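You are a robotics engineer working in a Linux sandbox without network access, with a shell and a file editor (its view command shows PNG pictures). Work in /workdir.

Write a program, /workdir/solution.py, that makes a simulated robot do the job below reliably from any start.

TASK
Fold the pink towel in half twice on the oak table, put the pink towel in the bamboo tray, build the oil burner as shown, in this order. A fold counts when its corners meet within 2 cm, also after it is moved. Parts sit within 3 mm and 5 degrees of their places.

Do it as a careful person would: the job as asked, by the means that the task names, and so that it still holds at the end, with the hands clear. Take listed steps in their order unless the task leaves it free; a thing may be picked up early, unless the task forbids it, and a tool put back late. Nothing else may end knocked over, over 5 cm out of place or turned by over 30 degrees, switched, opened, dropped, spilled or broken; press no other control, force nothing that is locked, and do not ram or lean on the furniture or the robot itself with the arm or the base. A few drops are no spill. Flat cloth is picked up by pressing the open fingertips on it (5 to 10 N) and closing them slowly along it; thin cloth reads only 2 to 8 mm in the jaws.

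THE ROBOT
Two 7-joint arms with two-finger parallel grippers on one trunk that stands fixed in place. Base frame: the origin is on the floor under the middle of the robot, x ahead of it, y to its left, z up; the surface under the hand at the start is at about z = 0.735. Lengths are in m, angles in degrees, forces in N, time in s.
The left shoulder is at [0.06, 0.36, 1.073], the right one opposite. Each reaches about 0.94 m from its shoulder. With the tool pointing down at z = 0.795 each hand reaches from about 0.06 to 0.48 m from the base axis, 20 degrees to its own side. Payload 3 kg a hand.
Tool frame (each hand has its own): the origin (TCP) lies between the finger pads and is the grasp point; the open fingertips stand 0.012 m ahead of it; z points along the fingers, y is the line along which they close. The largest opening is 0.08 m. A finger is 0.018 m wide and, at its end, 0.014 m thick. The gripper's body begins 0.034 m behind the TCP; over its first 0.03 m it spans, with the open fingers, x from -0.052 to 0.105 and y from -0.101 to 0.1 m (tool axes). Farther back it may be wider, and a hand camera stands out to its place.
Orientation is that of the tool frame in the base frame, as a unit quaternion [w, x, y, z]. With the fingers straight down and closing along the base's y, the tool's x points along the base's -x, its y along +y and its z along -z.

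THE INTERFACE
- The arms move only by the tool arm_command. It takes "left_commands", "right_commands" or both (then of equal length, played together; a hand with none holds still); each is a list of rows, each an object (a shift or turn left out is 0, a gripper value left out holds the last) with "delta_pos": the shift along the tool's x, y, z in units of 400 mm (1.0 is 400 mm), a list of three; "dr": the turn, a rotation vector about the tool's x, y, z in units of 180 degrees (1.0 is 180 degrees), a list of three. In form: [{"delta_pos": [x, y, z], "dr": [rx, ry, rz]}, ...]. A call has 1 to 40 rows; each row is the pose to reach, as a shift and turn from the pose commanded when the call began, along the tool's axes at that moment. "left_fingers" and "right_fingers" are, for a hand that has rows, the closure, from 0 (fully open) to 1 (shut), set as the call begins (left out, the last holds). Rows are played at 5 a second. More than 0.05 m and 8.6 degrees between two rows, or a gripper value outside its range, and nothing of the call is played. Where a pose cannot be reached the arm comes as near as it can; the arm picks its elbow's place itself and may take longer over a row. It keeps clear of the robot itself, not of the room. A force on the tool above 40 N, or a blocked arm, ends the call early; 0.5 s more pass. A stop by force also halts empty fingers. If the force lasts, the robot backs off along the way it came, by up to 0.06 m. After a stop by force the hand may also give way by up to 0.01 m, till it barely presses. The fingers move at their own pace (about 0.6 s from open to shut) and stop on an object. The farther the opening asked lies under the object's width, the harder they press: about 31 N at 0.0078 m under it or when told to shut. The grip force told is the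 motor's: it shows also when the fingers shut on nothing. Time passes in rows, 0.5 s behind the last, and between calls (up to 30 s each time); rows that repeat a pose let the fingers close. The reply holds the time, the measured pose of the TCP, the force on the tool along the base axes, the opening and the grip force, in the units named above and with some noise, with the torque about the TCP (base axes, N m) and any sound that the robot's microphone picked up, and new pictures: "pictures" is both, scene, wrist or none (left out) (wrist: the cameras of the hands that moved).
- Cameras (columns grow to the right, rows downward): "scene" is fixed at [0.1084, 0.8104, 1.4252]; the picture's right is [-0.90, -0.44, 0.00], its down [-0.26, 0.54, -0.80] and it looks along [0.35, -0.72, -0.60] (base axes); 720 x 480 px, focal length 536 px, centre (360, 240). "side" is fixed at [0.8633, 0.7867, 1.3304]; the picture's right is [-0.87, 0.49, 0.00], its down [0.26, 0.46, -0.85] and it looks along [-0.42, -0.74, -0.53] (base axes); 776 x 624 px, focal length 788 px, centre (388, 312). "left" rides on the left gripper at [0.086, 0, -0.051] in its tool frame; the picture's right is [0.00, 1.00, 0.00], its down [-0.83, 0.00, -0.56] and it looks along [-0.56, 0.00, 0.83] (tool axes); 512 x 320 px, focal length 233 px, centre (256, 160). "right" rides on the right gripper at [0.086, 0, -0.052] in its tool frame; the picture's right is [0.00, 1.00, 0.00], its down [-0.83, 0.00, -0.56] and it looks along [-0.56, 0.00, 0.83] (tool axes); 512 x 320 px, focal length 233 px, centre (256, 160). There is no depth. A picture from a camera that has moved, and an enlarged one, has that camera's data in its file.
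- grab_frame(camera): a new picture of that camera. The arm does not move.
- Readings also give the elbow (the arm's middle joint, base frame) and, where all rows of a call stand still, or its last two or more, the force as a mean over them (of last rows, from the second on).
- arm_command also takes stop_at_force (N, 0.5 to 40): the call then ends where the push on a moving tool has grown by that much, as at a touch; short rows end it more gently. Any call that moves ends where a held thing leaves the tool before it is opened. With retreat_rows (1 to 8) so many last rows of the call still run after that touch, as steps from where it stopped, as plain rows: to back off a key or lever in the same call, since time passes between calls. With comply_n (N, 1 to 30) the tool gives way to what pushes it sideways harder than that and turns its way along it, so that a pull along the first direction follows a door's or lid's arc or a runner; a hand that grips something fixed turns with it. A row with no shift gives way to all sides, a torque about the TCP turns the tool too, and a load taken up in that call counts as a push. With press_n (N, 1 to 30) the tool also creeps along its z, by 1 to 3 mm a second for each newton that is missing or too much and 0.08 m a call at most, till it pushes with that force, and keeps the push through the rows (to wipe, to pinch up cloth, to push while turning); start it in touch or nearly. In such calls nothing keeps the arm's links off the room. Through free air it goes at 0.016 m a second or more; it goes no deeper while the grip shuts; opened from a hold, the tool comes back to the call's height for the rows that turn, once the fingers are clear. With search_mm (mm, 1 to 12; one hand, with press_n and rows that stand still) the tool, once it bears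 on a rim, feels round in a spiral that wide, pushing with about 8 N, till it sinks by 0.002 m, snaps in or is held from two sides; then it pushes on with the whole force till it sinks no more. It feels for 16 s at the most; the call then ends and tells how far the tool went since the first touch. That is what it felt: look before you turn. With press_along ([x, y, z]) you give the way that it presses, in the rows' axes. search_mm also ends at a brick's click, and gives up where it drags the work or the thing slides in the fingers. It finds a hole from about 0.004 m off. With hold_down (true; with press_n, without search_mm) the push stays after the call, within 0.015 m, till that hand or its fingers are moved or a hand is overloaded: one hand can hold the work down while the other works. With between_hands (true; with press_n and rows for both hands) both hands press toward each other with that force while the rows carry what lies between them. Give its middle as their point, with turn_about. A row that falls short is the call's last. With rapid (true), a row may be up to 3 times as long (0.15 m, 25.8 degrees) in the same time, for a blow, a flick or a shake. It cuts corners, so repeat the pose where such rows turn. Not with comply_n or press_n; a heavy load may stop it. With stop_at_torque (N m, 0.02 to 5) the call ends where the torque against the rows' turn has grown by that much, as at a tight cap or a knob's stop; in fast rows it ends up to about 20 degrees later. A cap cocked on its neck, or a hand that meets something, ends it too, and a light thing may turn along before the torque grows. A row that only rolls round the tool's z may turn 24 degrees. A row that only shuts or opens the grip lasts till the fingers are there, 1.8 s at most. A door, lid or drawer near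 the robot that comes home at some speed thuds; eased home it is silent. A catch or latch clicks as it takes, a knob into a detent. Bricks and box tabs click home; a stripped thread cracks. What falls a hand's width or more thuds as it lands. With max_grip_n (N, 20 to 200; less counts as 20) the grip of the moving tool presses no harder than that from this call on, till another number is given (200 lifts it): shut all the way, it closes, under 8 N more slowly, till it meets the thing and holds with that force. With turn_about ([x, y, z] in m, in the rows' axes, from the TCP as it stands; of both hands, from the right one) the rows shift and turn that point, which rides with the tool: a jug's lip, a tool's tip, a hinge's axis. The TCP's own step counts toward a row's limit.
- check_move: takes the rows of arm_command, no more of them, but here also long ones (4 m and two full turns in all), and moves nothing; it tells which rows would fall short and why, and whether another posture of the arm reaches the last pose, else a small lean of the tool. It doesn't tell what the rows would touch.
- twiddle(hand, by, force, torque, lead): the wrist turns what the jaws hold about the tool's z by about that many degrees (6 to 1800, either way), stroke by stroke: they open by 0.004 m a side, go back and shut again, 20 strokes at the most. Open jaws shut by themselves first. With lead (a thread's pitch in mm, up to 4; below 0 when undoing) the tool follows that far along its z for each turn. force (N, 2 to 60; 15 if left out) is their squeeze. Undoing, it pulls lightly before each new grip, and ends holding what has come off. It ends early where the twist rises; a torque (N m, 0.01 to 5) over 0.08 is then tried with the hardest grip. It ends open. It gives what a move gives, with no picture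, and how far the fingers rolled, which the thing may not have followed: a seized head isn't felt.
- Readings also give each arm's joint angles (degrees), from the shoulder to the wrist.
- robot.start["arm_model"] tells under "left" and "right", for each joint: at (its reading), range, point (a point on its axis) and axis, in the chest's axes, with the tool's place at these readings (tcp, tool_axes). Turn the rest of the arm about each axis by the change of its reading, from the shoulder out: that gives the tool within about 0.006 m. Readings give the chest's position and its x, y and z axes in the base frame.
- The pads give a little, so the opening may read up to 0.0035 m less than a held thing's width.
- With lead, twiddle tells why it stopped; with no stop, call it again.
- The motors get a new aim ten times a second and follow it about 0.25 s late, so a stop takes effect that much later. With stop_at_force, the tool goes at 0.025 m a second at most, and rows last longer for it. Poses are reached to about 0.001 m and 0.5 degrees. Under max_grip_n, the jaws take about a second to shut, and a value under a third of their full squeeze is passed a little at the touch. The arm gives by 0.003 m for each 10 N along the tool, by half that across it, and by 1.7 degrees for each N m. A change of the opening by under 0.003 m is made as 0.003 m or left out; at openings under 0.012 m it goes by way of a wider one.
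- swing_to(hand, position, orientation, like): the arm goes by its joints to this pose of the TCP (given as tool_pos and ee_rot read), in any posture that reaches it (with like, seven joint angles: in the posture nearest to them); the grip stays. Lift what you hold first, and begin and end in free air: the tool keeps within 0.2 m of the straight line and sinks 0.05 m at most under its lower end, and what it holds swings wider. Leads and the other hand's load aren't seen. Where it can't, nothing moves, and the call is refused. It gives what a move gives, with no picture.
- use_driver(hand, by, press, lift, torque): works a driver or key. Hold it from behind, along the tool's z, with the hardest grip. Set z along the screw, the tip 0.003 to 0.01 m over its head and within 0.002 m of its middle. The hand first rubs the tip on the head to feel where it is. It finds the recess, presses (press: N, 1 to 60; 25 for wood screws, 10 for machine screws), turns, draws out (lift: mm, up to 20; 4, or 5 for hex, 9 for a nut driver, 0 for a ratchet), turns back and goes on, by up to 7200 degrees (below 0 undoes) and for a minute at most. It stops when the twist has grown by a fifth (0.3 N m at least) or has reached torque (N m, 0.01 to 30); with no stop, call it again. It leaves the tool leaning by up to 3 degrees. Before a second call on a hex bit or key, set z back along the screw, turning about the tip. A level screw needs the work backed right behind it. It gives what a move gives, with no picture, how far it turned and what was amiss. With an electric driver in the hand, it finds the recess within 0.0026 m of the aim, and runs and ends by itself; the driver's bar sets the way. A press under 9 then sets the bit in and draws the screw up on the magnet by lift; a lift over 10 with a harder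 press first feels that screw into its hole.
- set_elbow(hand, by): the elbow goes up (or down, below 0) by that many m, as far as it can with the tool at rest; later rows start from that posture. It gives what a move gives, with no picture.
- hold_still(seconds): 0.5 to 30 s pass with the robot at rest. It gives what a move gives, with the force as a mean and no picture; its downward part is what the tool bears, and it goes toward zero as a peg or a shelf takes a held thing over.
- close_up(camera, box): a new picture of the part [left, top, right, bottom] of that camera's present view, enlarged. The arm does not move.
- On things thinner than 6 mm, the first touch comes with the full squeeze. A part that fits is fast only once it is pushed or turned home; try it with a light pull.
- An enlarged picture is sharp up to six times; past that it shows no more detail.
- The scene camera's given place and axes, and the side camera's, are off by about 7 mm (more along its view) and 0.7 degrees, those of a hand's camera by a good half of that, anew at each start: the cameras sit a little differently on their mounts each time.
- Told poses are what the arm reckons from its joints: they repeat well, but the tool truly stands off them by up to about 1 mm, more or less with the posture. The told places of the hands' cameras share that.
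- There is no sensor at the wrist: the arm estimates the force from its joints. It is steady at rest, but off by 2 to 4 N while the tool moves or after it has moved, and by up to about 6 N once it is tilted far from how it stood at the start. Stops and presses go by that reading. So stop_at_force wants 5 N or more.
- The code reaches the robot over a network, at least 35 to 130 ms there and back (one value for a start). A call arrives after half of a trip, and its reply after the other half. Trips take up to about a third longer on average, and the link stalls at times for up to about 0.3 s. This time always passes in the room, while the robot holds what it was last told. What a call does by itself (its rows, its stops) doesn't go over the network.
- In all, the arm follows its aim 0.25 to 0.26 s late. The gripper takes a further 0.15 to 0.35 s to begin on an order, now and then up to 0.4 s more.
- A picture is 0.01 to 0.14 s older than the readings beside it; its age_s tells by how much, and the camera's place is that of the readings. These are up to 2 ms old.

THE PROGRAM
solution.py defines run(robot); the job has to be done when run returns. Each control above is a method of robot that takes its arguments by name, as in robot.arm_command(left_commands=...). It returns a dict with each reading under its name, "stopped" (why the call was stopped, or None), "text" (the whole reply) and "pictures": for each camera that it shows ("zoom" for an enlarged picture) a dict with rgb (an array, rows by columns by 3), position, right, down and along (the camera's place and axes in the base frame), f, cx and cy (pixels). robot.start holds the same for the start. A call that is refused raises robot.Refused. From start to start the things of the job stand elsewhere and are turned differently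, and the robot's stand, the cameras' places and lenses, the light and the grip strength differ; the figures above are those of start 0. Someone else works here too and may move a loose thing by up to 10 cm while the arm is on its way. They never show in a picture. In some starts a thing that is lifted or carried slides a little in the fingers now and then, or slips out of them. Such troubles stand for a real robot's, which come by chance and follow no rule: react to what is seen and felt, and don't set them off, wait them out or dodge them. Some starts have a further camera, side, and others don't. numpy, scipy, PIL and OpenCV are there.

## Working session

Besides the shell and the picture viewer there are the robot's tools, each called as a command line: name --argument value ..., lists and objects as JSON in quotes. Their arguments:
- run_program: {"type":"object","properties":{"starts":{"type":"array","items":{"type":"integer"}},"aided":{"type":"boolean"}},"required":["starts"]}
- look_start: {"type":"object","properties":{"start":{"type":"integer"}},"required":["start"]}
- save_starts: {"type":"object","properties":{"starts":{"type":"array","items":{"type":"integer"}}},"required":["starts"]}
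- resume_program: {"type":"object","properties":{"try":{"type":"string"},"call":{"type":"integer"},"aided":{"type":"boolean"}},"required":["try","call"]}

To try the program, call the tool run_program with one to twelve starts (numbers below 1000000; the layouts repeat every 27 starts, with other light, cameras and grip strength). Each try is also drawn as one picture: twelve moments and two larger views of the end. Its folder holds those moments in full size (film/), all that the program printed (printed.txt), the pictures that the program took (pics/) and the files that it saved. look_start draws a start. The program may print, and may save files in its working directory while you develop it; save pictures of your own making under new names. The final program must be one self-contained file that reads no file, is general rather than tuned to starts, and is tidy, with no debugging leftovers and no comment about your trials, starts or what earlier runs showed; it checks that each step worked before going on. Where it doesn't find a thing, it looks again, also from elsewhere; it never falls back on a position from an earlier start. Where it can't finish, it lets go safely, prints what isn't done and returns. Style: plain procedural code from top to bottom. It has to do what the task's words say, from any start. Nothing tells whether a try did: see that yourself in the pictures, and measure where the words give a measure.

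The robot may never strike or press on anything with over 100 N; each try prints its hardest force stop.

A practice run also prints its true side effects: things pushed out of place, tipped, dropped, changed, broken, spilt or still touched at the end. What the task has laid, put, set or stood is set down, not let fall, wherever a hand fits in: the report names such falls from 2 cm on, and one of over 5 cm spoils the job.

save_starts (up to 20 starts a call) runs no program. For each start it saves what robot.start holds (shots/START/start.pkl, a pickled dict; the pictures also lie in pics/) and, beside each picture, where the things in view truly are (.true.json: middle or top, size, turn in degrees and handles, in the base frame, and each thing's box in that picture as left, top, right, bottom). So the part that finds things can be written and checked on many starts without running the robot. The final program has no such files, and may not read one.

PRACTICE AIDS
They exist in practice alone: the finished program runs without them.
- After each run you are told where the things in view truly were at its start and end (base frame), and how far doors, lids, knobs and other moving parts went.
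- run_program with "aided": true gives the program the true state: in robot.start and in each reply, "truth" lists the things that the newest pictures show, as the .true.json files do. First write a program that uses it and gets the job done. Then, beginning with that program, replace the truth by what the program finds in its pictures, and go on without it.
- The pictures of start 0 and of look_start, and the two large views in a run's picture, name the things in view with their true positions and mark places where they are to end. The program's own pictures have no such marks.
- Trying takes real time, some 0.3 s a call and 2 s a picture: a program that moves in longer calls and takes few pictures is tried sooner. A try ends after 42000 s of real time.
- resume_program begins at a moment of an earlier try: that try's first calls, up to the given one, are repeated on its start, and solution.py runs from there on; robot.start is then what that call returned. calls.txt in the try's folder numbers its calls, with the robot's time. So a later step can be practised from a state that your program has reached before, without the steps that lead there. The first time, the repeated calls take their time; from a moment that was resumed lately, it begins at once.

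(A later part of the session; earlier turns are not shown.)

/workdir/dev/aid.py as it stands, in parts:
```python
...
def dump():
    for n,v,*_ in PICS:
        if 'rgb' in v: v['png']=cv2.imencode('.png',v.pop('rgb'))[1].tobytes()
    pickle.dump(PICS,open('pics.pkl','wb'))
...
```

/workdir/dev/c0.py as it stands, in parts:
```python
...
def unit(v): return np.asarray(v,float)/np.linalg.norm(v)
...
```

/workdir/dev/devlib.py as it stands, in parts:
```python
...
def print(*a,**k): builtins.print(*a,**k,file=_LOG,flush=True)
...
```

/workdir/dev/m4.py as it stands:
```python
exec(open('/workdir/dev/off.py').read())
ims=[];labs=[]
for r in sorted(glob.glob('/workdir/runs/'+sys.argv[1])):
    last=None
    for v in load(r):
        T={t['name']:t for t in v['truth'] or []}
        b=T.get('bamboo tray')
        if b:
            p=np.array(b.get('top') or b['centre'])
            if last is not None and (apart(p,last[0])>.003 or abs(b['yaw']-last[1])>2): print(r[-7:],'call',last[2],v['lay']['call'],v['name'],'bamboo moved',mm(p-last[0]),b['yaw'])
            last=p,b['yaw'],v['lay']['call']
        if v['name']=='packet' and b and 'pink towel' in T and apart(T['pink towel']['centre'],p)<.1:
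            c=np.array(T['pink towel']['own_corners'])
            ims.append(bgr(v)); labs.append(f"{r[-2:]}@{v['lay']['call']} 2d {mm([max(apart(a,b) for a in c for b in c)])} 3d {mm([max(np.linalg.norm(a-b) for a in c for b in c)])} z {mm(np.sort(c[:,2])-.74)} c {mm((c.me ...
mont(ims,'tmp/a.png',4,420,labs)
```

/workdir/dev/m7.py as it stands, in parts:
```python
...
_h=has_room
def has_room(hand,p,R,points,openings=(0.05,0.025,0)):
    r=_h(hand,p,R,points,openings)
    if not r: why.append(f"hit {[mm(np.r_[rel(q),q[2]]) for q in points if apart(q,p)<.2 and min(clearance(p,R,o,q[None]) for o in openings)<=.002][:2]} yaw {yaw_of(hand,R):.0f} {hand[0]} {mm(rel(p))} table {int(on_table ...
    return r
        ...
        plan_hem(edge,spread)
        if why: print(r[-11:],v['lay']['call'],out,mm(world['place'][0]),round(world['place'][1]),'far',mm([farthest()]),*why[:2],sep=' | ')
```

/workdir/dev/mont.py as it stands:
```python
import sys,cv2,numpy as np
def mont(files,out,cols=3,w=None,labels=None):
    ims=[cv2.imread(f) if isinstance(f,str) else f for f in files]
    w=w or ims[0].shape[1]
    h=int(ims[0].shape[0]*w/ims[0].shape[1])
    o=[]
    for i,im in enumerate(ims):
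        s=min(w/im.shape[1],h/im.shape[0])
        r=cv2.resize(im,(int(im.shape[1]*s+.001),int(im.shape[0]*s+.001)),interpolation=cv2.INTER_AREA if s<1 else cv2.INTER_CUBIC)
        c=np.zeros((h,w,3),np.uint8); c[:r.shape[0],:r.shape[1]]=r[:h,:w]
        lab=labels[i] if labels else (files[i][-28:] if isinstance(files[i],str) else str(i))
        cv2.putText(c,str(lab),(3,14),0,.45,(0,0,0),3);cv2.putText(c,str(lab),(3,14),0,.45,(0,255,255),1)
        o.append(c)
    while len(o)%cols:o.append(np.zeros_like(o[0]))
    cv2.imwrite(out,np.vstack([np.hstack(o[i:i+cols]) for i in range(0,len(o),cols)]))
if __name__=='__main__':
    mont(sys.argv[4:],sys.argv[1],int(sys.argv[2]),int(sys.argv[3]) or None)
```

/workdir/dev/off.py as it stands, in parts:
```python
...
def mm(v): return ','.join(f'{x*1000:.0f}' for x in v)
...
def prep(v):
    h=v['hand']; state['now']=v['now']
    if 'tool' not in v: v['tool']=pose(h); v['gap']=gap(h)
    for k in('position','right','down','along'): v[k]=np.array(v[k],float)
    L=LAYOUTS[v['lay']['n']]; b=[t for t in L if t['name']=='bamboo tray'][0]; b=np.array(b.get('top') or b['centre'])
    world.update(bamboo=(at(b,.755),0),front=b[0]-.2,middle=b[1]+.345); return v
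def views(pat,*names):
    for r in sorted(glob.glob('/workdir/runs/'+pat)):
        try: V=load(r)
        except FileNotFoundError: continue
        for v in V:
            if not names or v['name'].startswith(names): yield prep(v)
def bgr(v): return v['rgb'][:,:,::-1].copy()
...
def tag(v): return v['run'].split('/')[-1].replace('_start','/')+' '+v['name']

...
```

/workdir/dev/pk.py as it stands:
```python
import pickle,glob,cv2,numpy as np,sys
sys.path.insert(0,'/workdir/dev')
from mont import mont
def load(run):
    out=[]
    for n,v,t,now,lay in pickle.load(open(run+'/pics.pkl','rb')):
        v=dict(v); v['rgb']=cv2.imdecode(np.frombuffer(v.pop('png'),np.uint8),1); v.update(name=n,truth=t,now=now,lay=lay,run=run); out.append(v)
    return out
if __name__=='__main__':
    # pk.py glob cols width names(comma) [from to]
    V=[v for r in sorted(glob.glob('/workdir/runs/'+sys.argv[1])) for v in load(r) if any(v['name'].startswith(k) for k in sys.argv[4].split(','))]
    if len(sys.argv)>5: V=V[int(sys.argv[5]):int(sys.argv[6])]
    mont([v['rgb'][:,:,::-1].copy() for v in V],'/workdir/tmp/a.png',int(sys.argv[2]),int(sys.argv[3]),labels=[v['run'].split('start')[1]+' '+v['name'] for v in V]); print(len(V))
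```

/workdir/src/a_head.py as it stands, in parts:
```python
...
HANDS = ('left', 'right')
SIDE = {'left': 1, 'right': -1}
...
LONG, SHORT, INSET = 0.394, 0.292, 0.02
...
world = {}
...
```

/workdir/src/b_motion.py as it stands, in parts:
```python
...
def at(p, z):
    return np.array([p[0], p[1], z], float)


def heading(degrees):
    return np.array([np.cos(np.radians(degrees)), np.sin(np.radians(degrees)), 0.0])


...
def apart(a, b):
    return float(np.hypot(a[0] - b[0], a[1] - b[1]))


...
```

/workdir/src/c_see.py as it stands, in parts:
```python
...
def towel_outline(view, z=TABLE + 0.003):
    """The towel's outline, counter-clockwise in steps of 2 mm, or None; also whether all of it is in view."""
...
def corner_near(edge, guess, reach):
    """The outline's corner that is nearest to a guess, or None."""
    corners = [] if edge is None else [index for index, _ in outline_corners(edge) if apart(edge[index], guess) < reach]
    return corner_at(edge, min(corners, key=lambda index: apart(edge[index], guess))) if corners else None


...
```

```bash
cd /workdir && for r in runs/075_* runs/074_*; do echo -n "${r: -2}: "; grep -E "^  half|taut" $r/log.txt | grep -B1 half | grep -v '^--' | sed -E "s/.*taut ([0-9]+) gaps (.*)/T\1 \2/; s/  half //; s/[]['\"]//g; s/ err /e/g" | tr '\n' ' '; echo; done; python3 dev/m4.py '075*' | awk '{print $1,$3,$4,$5,$8,$9}' | tr '\n' ';'
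```

```text
30: T369 4.2,2.9 5,194e-3,-1, 3,-202e-6,0 T365 2.5,4.2 3,197e-7,-2, 9,-199e-3,-1 
31: T353 2.7,3.6 11,209e-1,-1, 1,-186e-4,-1 
33: T358 4.2,4.9 -11,188e-2,2, -11,-212e-5,-1 T377 2.6,2.6 6,193e-21,1, 10,-205e-24,-3 
36: T353 2.7,2.7 -1,191e-22,-3, 18,-208e-21,-6 T365 3.7,2.2 10,226e-4,-1, -24,-170e-3,-1 
39: T362 3.9,3.9 7,208e-6,-0, 8,-186e-1,0 T347 3.1,4.3 0,192e-4,-0, -7,-201e-2,-1 T376 2.0,2.7 -5,174e-21,4, -23,-215e-3,1 
41: 
43: T363 2.9,2.1 9,210e-23,2, -11,-185e-28,3 T372 2.6,4.9 5,194e-22,1, 13,-205e-20,-0 
44: T367 4.4,2.6 -19,189e-5,-0, -13,-208e-5,-1 
45: T355 4.4,4.1 16,213e-1,1, -21,-184e-4,0 T366 3.0,3.0 -3,195e-47,-14, 8,-192e-42,-4 
47: T353 5.0,4.0 7,209e-5,-0, 2,-185e-2,1 T369 2.6,3.3 -18,198e-6,0, 3,-190e-22,-2 
49: T353 4.9,4.4 6,189e-23,4, 2,-211e-23,-3 
53: T366 2.6,2.6 11,201e-3,1, 6,-197e0,-0 T363 4.3,5.0 -4,184e-6,1, 3,-207e-4,2 
29: T361 4.2,2.9 4,208e-2,-1, -14,-189e-3,-1 
30: T361 3.8,3.2 4,192e-3,-1, 8,-201e-5,2 T366 2.5,4.2 1,200e-26,-1, 6,-195e-27,-1 
31: T377 5.2,3.7 23,215e-3,1, -5,-179e-3,-1 
32: T383 4.2,2.0 20,233e-0,1, None 20,233e0,1, None T367 5.3,4.0 -15,211e-4,-1, -13,-186e-3,-1 
33: T357 2.3,3.6 -3,208e-4,1, -19,-188e-8,0 T368 3.0,3.5 14,213e-21,1, -20,-179e-4,-1 
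36: T368 3.2,2.5 2,204e-23,-3, -10,-195e-22,-5 
39: T361 3.5,2.7 -0,205e-5,1, 12,-191e-1,-0 
40: T367 2.9,5.0 -23,191e-5,1, 4,-206e-6,0 T353 3.6,2.9 8,203e-2,1, 4,-194e-2,1 
41: 
45: T360 4.4,3.0 -7,191e-2,1, -12,-207e-2,-1 
52: 
64: T366 4.4,1.7 20,217e-3,1, -27,-176e-6,1 
start30 360 371 packet -4,-2,0 -91.0;start30 384 395 packet 24,12,0 -87.0;start31 243 250 packet 4,1,0 -90.0;start31 254 266 packet 8,4,0 -88.0;start31 270 281 packet 14,8,0 -85.0;start31 285 300 spread 7,-8,0 -84.0;start31 433 440 hover 1,3,0 -85.0;start33 335 346 packet -7,-9,0 -91.0;start33 601 610 packet 9,1,0 -89.0;start33 614 629 packet -4,-4,0 -91.0;start36 545 556 packet 18,9,0 -87.0;start36 560 571 packet 15,5,0 -85.0;start36 575 589 packet 11,-11,0 -84.0;start39 219 228 hover 0,8,0 -91.0;start39 409 421 packet 11,6,0 -89.0;start39 632 643 packet 19,6,0 -86.0;start39 647 658 packet 12,3,0 -83.0;start43 217 223 packet 4,2,0 -89.0;start43 227 238 packet -20,-12,0 -93.0;start43 521 529 packet 16,4,0 -91.0;start43 537 550 packet 10,3,0 -89.0;start43 558 575 packet 10,-2,0 -88.0;start44 532 543 packet 13,4,0 -88.0;start44 547 558 packet 13,5,0 -86.0;start45 164 175 packet -3,-2,0 -91.0;start45 177 183 packet 5,1,0 -90.0;start45 187 198 packet 12,9,0 -90.0;start45 202 216 packet -8,-7,0 -92.0;start47 328 339 packet 22,9,0 -87.0;start53 199 210 packet 8,6,0 -89.0;start53 223 234 packet -19,-14,0 -93.0;start53 266 276 hover -2,3,0 -93.0;start53 541 547 packet 6,1,0 -92.0;start53 551 562 packet 10,3,0 -90.0;
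```

```bash
cd /workdir && cat > dev/m8.py <<'E'
exec(open('/workdir/dev/off.py').read())
A=[]
for pat in sys.argv[1:]:
  for v in views(pat,'half'):
    world.update(v['lay']['world']); o,y=world['place']
    c=np.array([t for t in v['truth'] if t['name']=='pink towel'][0]['own_corners'])
    e=towel_outline(v)[0]; k=corner_near(e,o+.01*heading(y)+SIDE[v['hand']]*LONG/2*heading(y+90),.05)
    if k is None: continue
    t=min(c,key=lambda p:np.linalg.norm(p-k[0])); err=(k[0]-t)@heading(y)
    A.append((err,v,k))
import pickle; pickle.dump(A,open('tmp/half.pkl','wb'))
A.sort(key=lambda a:a[0]); B=A[:12:2]+A[-40::7]
mont([bgr(v) for e,v,k in B],'tmp/a.png',4,420,[tag(v)+' '+mm([e]) for e,v,k in B]); print(mm([a[0] for a in A]))
E
python3 dev/m8.py '075*' '074*'
```

```text
-48,-42,-27,-27,-26,-24,-23,-23,-23,-22,-22,-22,-22,-22,-21,-21,-21,-21,-20,-8,-7,-6,-6,-6,-6,-6,-6,-5,-5,-5,-5,-5,-5,-5,-4,-4,-4,-4,-4,-4,-4,-4,-3,-3,-3,-3,-3,-3,-3,-3,-3,-3,-2,-2,-2,-2,-2,-2,-2,-2,-2,-1,-1,-1,-1,-0,0,0
```

View /workdir/tmp/a.png

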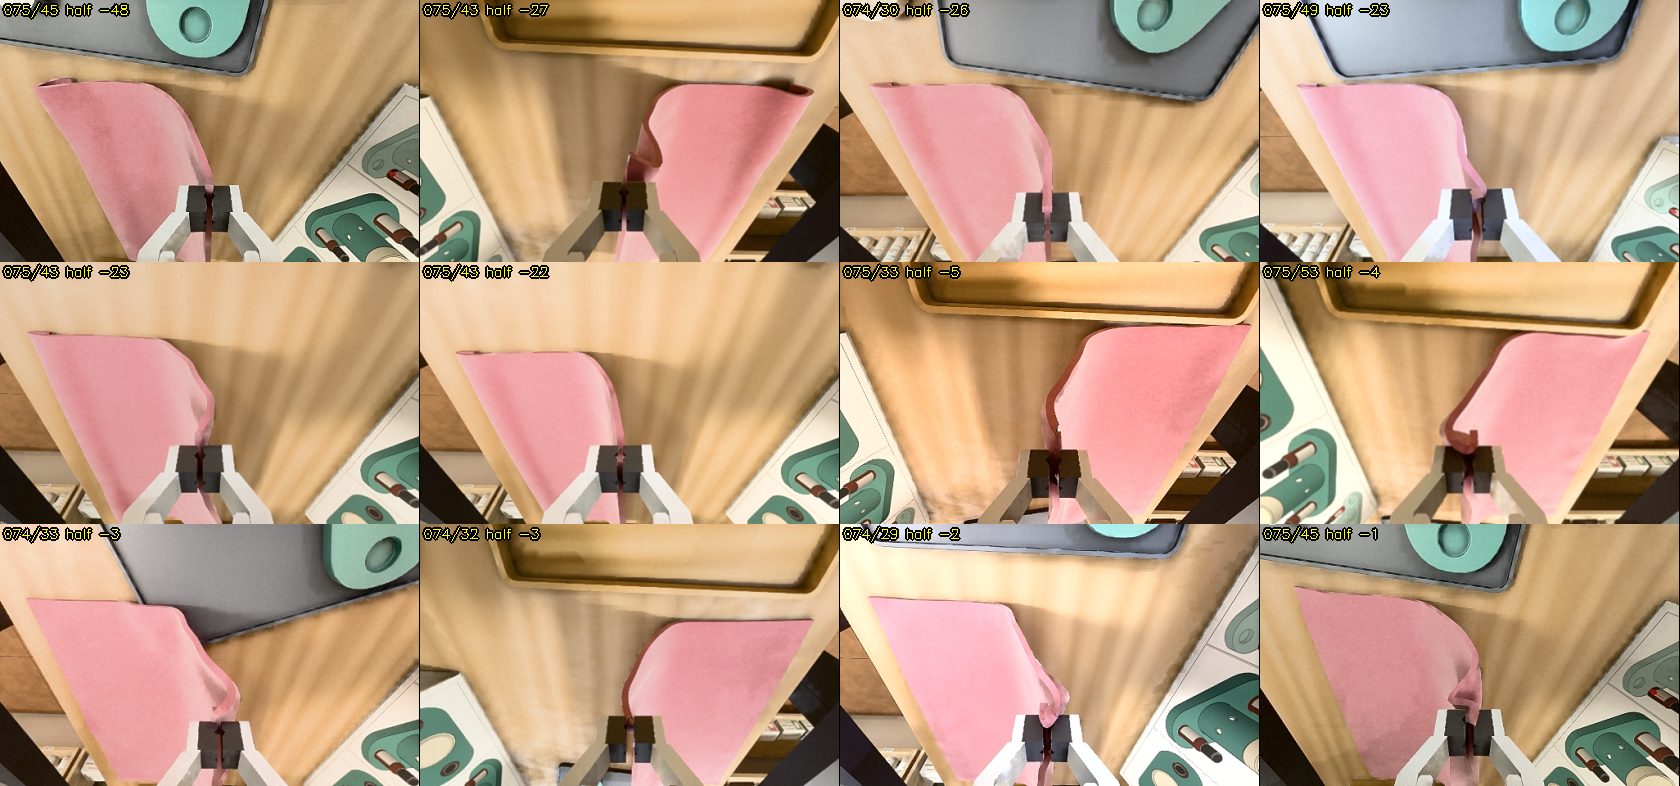

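```bash
cd /workdir && cat > dev/m9.py <<'E'
exec(open('/workdir/dev/off.py').read())
import re
A=[]
for pat in sys.argv[1:]:
 for r in sorted(glob.glob('/workdir/runs/'+pat)):
  log=open(r+'/log.txt').read()
  E=[(int(a),float(g),int(z)) for a,g,z in re.findall(r'@(\d+) edge gap (\S+) z (\d+)',log)]
  slips=[int(a) for a in re.findall(r'\[@(\d+) [^\]]*left the tool',log)]
  V=[prep(v) for v in load(r) if v['name']=='hover']
  for a,g,z in E:
    v=[v for v in V if v['lay']['call']<a][-1]
    if v['gap']>.037: continue
    world.update(v['lay']['world']); p,R=v['tool']
    c=np.array([t for t in v['truth'] if t['name']=='pink towel'][0]['own_corners']); t=min(c,key=lambda q:apart(q,p))
    A.append(dict(v=v,g=g,z=z,slip=any(a-3<=s<=a for s in slips),a=a,edge=(t[0]-world['front'])*1000,cz=t[2],j=v['now'][v['hand']+'_joint angles']))
for h in HANDS:
    print(h,' '.join(f"{d['v']['run'][-2:]}:{d['g']}{'s'*d['slip']}/{d['z']-735}/{d['edge']:.0f}" for d in A if d['v']['hand']==h))
B=[d for d in A if d['g']<1.8][:16]
mont([bgr(d['v']) for d in B],'tmp/a.png',4,420,[f"{tag(d['v'])} {d['v']['hand']} @{d['a']} {d['g']}" for d in B])
E
python3 dev/m9.py '075*' '074*'
```

```text
left 30:0.0/17/9 30:4.4/17/24 30:2.7s/18/35 31:4.3/26/192 31:2.7/16/14 31:0.0/17/52 31:3.5/17/63 33:5.2/16/17 33:4.7s/19/219 33:4.4s/17/23 33:2.7/17/28 36:1.5/16/54 36:0.0/16/79 36:2.9s/17/77 36:3.7s/17/56 39:3.9/17/33 39:3.5/17/99 39:2.7/17/24 43:5.2/17/34 43:4.7/16/36 44:2.0/17/17 44:4.2/17/31 44:4.4/17/10 45:4.4/17/70 45:4.1/17/81 47:5.0/16/25 47:2.6/16/38 49:4.9/16/8 53:2.7/17/33 53:4.5/17/23 29:4.7/16/5 29:4.2/17/7 30:4.4/17/11 30:2.7/17/55 31:5.4/16/37 32:0.0/16/16 32:0.0/16/29 32:4.2/16/37 32:4.0/17/45 32:5.5/16/39 33:3.2s/18/17 33:2.3/17/-5 33:3.0/17/43 33:3.1/17/-7 36:3.2/16/30 39:4.3s/17/23 40:2.9s/21/29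 40:4.0/17/31 45:4.4/16/78 64:4.4/16/33
right 30:2.9/16/84 30:4.4/17/24 30:4.7/16/23 30:0.0/16/10 30:2.9/16/15 31:0.0/17/42 31:0.0/17/46 31:4.1/17/44 31:0.0/17/19 31:0.0/17/24 31:0.0/17/32 33:0.0/17/46 33:5.2/17/43 33:0.0/17/35 33:3.5/16/36 33:4.4/17/45 36:0.0/19/111 36:3.0/17/116 36:0.9/16/102 36:0.0/16/108 36:5.0/17/111 39:3.9/17/50 39:4.7s/16/63 39:0.0/17/37 39:3.1/17/37 41:2.9/16/21 43:2.1s/20/60 43:0.0/17/17 43:3.1/17/21 43:5.2/17/19 44:1.6/16/69 44:1.6s/16/54 44:2.8/16/76 45:4.4/17/141 45:0.0/17/105 45:3.7/17/110 47:4.0/17/60 47:3.6/17/42 47:3.3/17/35 49:6.5/19/49 53:2.6/18/38 53:4.0/16/33 53:0.0/16/24 53:4.6/16/35 53:5.0/16/26 29:2.9/16/38 30:3.2/16/45 30:4.6/17/22 31:2.5/21/3 31:3.9/17/13 32:2.9/17/49 32:4.2/17/1 33:4.0/17/29 33:6.5/18/42 36:5.0/16/86 36:5.3/17/102 39:2.7s/17/47 40:5.0/16/23 40:2.9/17/82 45:3.0s/17/136 64:3.4/17/37
```

View /workdir/tmp/a.png

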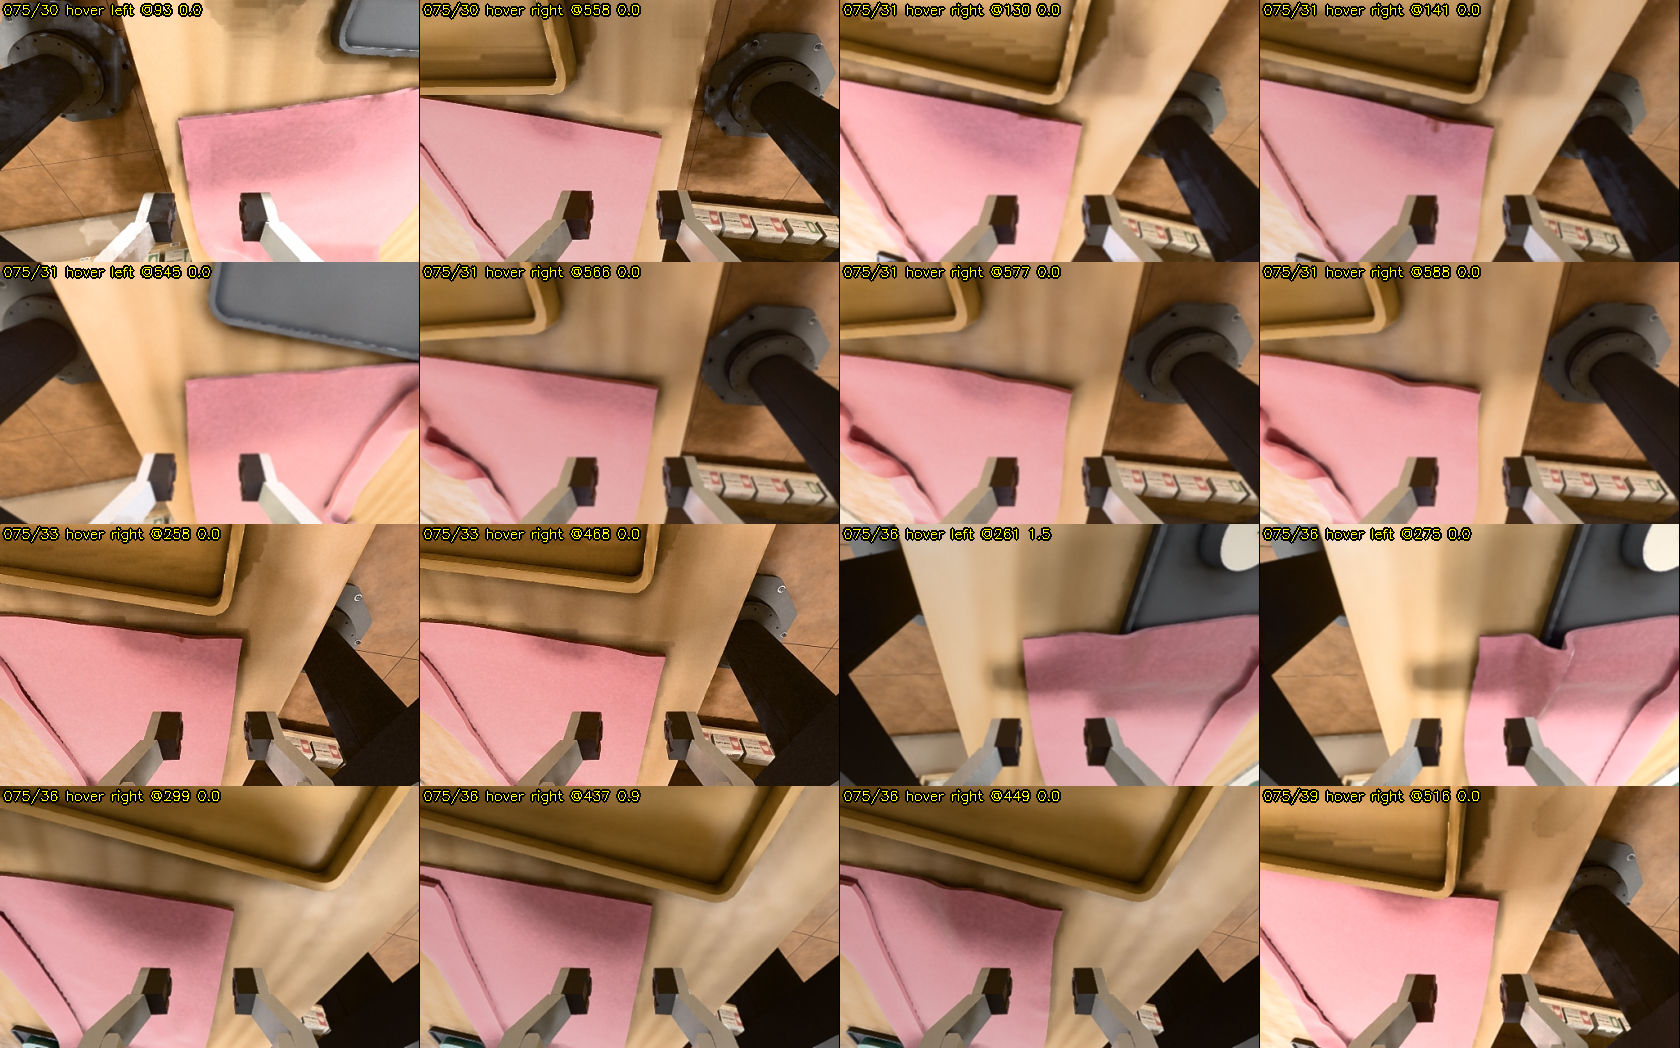

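```bash
cd /workdir && cat > dev/m10.py <<'E'
exec(open('/workdir/dev/off.py').read())
import re
A=[]
for pat in sys.argv[1:]:
 for r in sorted(glob.glob('/workdir/runs/'+pat)):
  log=open(r+'/log.txt').read()
  try: V=[v for v in load(r) if v['name']=='hover']
  except Exception: continue
  for m in re.finditer(r'@(\d+) edge gap (\S+) z (\d+)',log):
    a,g=int(m[1]),float(m[2]); sh=re.findall(r'shift (\S+),(\S+) ',log[:m.start()])[-1]
    v=[v for v in V if v['lay']['call']<a][-1]
    if v['gap']>.037: continue
    p,R=v['tool']; p=p+np.array([float(sh[0]),float(sh[1]),0])/1000
    c=np.array([t for t in v['truth'] if t['name']=='pink towel'][0]['own_corners']); t=min(c,key=lambda q:apart(q,p))
    if apart(t,p)>.05: continue
    out=-unit(at(R[:,2],0)); tip=p+.012*R[:,2]+out*.017
    A.append((r[14:17],v['hand'][0],(tip-t)@out*1000,abs((p-t)@unit(at(R[:,0],0)))*1000,g,v['gap']*1000,r[-2:]))
for run in sorted({a[0] for a in A}):
  for h in 'lr':
    B=np.array([a[2:6] for a in A if a[0]==run and a[1]==h]); print(run,h,len(B),'beyond',B[:,0].mean().round(1),B[:,0].std().round(1),'inset',B[:,1].mean().round(1),'open',B[:,3].mean().round(1),'fail',(B[:,2]<1.8).mean().round(2))
B=np.array([a[2:6] for a in A])
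for k,n in((0,'beyond'),(1,'inset'),(3,'open')):
    o=B[np.argsort(B[:,k])]
    print(n,' | '.join(f"{q[:,k].min():.1f}..{q[:,k].max():.1f} f{(q[:,2]<1.8).mean():.2f} deep{(q[:,2]>3.4).mean():.2f}" for q in np.array_split(o,6)))
E
python3 dev/m10.py '075*' '074*' '064*'
```

```text
064 l 12 beyond 2.9 1.0 inset 19.2 open 33.9 fail 0.0
064 r 10 beyond 3.4 1.2 inset 18.8 open 34.0 fail 0.1
074 l 20 beyond 3.7 1.4 inset 19.1 open 33.9 fail 0.1
074 r 16 beyond 3.3 1.3 inset 19.0 open 34.0 fail 0.0
075 l 30 beyond 4.8 7.8 inset 19.9 open 34.0 fail 0.13
075 r 45 beyond 2.0 1.6 inset 18.9 open 34.0 fail 0.38
beyond -1.5..1.4 f0.39 deep0.39 | 1.5..2.3 f0.27 deep0.59 | 2.5..2.9 f0.14 deep0.59 | 2.9..3.6 f0.05 deep0.73 | 3.8..4.4 f0.14 deep0.50 | 4.5..46.4 f0.09 deep0.59
inset 11.1..17.3 f0.26 deep0.30 | 17.3..18.0 f0.14 deep0.59 | 18.1..18.8 f0.27 deep0.59 | 18.8..19.5 f0.14 deep0.73 | 19.5..20.5 f0.09 deep0.68 | 20.6..33.7 f0.18 deep0.50
open 33.4..33.6 f0.22 deep0.52 | 33.6..33.8 f0.14 deep0.64 | 33.8..34.0 f0.18 deep0.59 | 34.0..34.2 f0.36 deep0.45 | 34.2..34.3 f0.09 deep0.50 | 34.3..34.8 f0.09 deep0.68
```

```bash
cd /workdir && sed -i 's/def has_room(hand,p,R,points,openings=(0.05,0.025,0)):/def has_room(hand,p,R,points,opening=.05):\n    openings=(opening,opening\/2,0)/; s/r=_h(hand,p,R,points,openings)/r=_h(hand,p,R,points,opening)/; s/\*why\[:2\]/*why[:3]/; s/ shape {np.round(arm_shape(hand,at(p,.79),R),3)}//; s/\[:2\]} yaw/[:1]} yaw/' dev/m7.py; python3 dev/m7.py '075_start41' '075_start33'| cut -c1-330 | head -8; grep -A6 '@282' runs/075_start41/log.txt | cut -c1-200;  grep -B3 -A2 'reach' runs/075_start49/log.txt | cut -c1-300 | head -12; python3 - <<'E'
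exec(open('/workdir/dev/off.py').read())
V=[v for v in views('075_start41','spread')][1:12:2]+[v for v in views('075_start49','tip')][4:18]
mont([bgr(v) for v in V],'tmp/a.png',5,336,[tag(v)+str(v['lay']['call']) for v in V])
E
```

```text
075_start41 | 191 | ['-P', '-P'] | 344,43,735 | -7 | far | 275 | hit ['40,197,744'] yaw -104 l 14,196 table 1 strain 0.000 clear 0.000 | hit ['41,190,744'] yaw -104 l 12,186 table 1 strain 0.000 clear 0.000 | hit ['42,183,744'] yaw -104 l 11,176 table 1 strain 0.000 clear 0.000
075_start41 | 193 | ['-B'] | 344,43,735 | -7 | far | 275 | hit ['35,226,744'] yaw -52 l 17,201 table 1 strain 0.000 clear 0.000 | hit ['38,205,744'] yaw -103 l 14,196 table 1 strain 0.000 clear 0.000 | hit ['41,190,744'] yaw -103 l 12,187 table 1 strain 0.000 clear 0.000
075_start41 | 282 | ['PP'] | 344,43,735 | -7 | far | 275 | hit ['38,205,744'] yaw -51 l 3,182 table 1 strain 0.000 clear 0.002 | hit ['55,-207,755'] yaw 44 r 21,-189 table 1 strain 0.000 clear 0.000
075_start41 | 335 | ['-P', '-P'] | 344,43,735 | -7 | far | 275 | hit ['35,226,744'] yaw -53 l 14,197 table 1 strain 0.000 clear 0.000 | hit ['40,197,744'] yaw -105 l 10,193 table 1 strain 0.000 clear 0.000 | hit ['42,183,744'] yaw -105 l 8,183 table 1 strain 0.000 clear 0.000
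075_start41 | 339 | ['-B', '-P'] | 344,43,735 | -7 | far | 275 | hit ['40,197,744'] yaw -105 l 10,193 table 1 strain 0.000 clear 0.000 | hit ['42,183,744'] yaw -105 l 9,183 table 1 strain 0.000 clear 0.000 | hit ['43,176,744'] yaw -105 l 8,173 table 1 strain 0.000 clear 0.001
075_start41 | 343 | ['-P'] | 344,43,735 | -7 | far | 275 | hit ['34,233,744'] yaw -54 l 12,199 table 1 strain 0.000 clear 0.000 | hit ['40,197,744'] yaw -102 l 10,194 table 1 strain 0.000 clear 0.000 | hit ['41,190,744'] yaw -102 l 9,184 table 1 strain 0.000 clear 0.000
075_start41 | 356 | ['-P'] | 344,43,735 | -7 | far | 275 | hit ['35,226,744'] yaw -52 l 13,193 table 1 strain 0.000 clear 0.000 | hit ['41,190,744'] yaw -102 l 10,188 table 1 strain 0.000 clear 0.000 | hit ['42,183,744'] yaw -102 l 9,178 table 1 strain 0.000 clear 0.000
075_start41 | 360 | ['-P'] | 344,43,735 | -7 | far | 275 | hit ['35,226,744'] yaw -49 l 14,191 table 1 strain 0.000 clear 0.000 | hit ['41,190,744'] yaw -102 l 10,187 table 1 strain 0.000 clear 0.000 | hit ['42,183,744'] yaw -102 l 9,177 table 1 strain 0.000 clear 0.000
@282 t=608.3 spread: open 0.84 -9,193 8,-203 215,-189 217,188
  hem 2.70 -11,197 8,-204 len 401 q 0.78 0.80 PP
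  l shift -0,-3 (1.0)    l [18, 24, -6, 149, -111, -2, 23]   unwind l [-14, 13, 24, 97, -6, 71, 11]     to l [9, 12, -1, 97, 0, 71, 7]
@300 t=637.2 spread: open 0.84 -9,193 8,-203 215,-189 213,188
  hem 2.64 -13,197 9,-203 len 401 q 0.62 0.91 BP
  l shift 1,-4 (0.5) @308 bite gap 6.1 z 750
  r shift -9,15 (1.0)    r [50, 23, -20, 153, -76, -4, 16] @318 edge gap 2.9 z 751
  r shift -2,2 (1.0) @275 bite gap 4.8 z 751
  @279 taut 480 gaps 4.8,4.8
  tips l:0.04,0.55 1,6
  [@289 left hand out of reach, approached as far as the arm can: row 4 (row 4: the arm is stretched; short by 0.017 m and 0.0 degrees)]
  @289 MISS 134.9 100,-530,-16
  unwind l [5, 12, 2, 97, -1, 71, 8]     to l [5, 12, 2, 97, -1, 71, 8]
--
  r shift 0,1 (0.6) @511 bite gap 5.3 z 750
  @514 taut 436 gaps 3.4,5.3
  tips l:0.15,0.62 12,2
  [@524 left hand out of reach, approached as far as the arm can: row 4 (row 4: the arm is stretched; short by 0.018 m and 0.0 degrees)]
  @524 MISS 135.1 100,-531,-18
```

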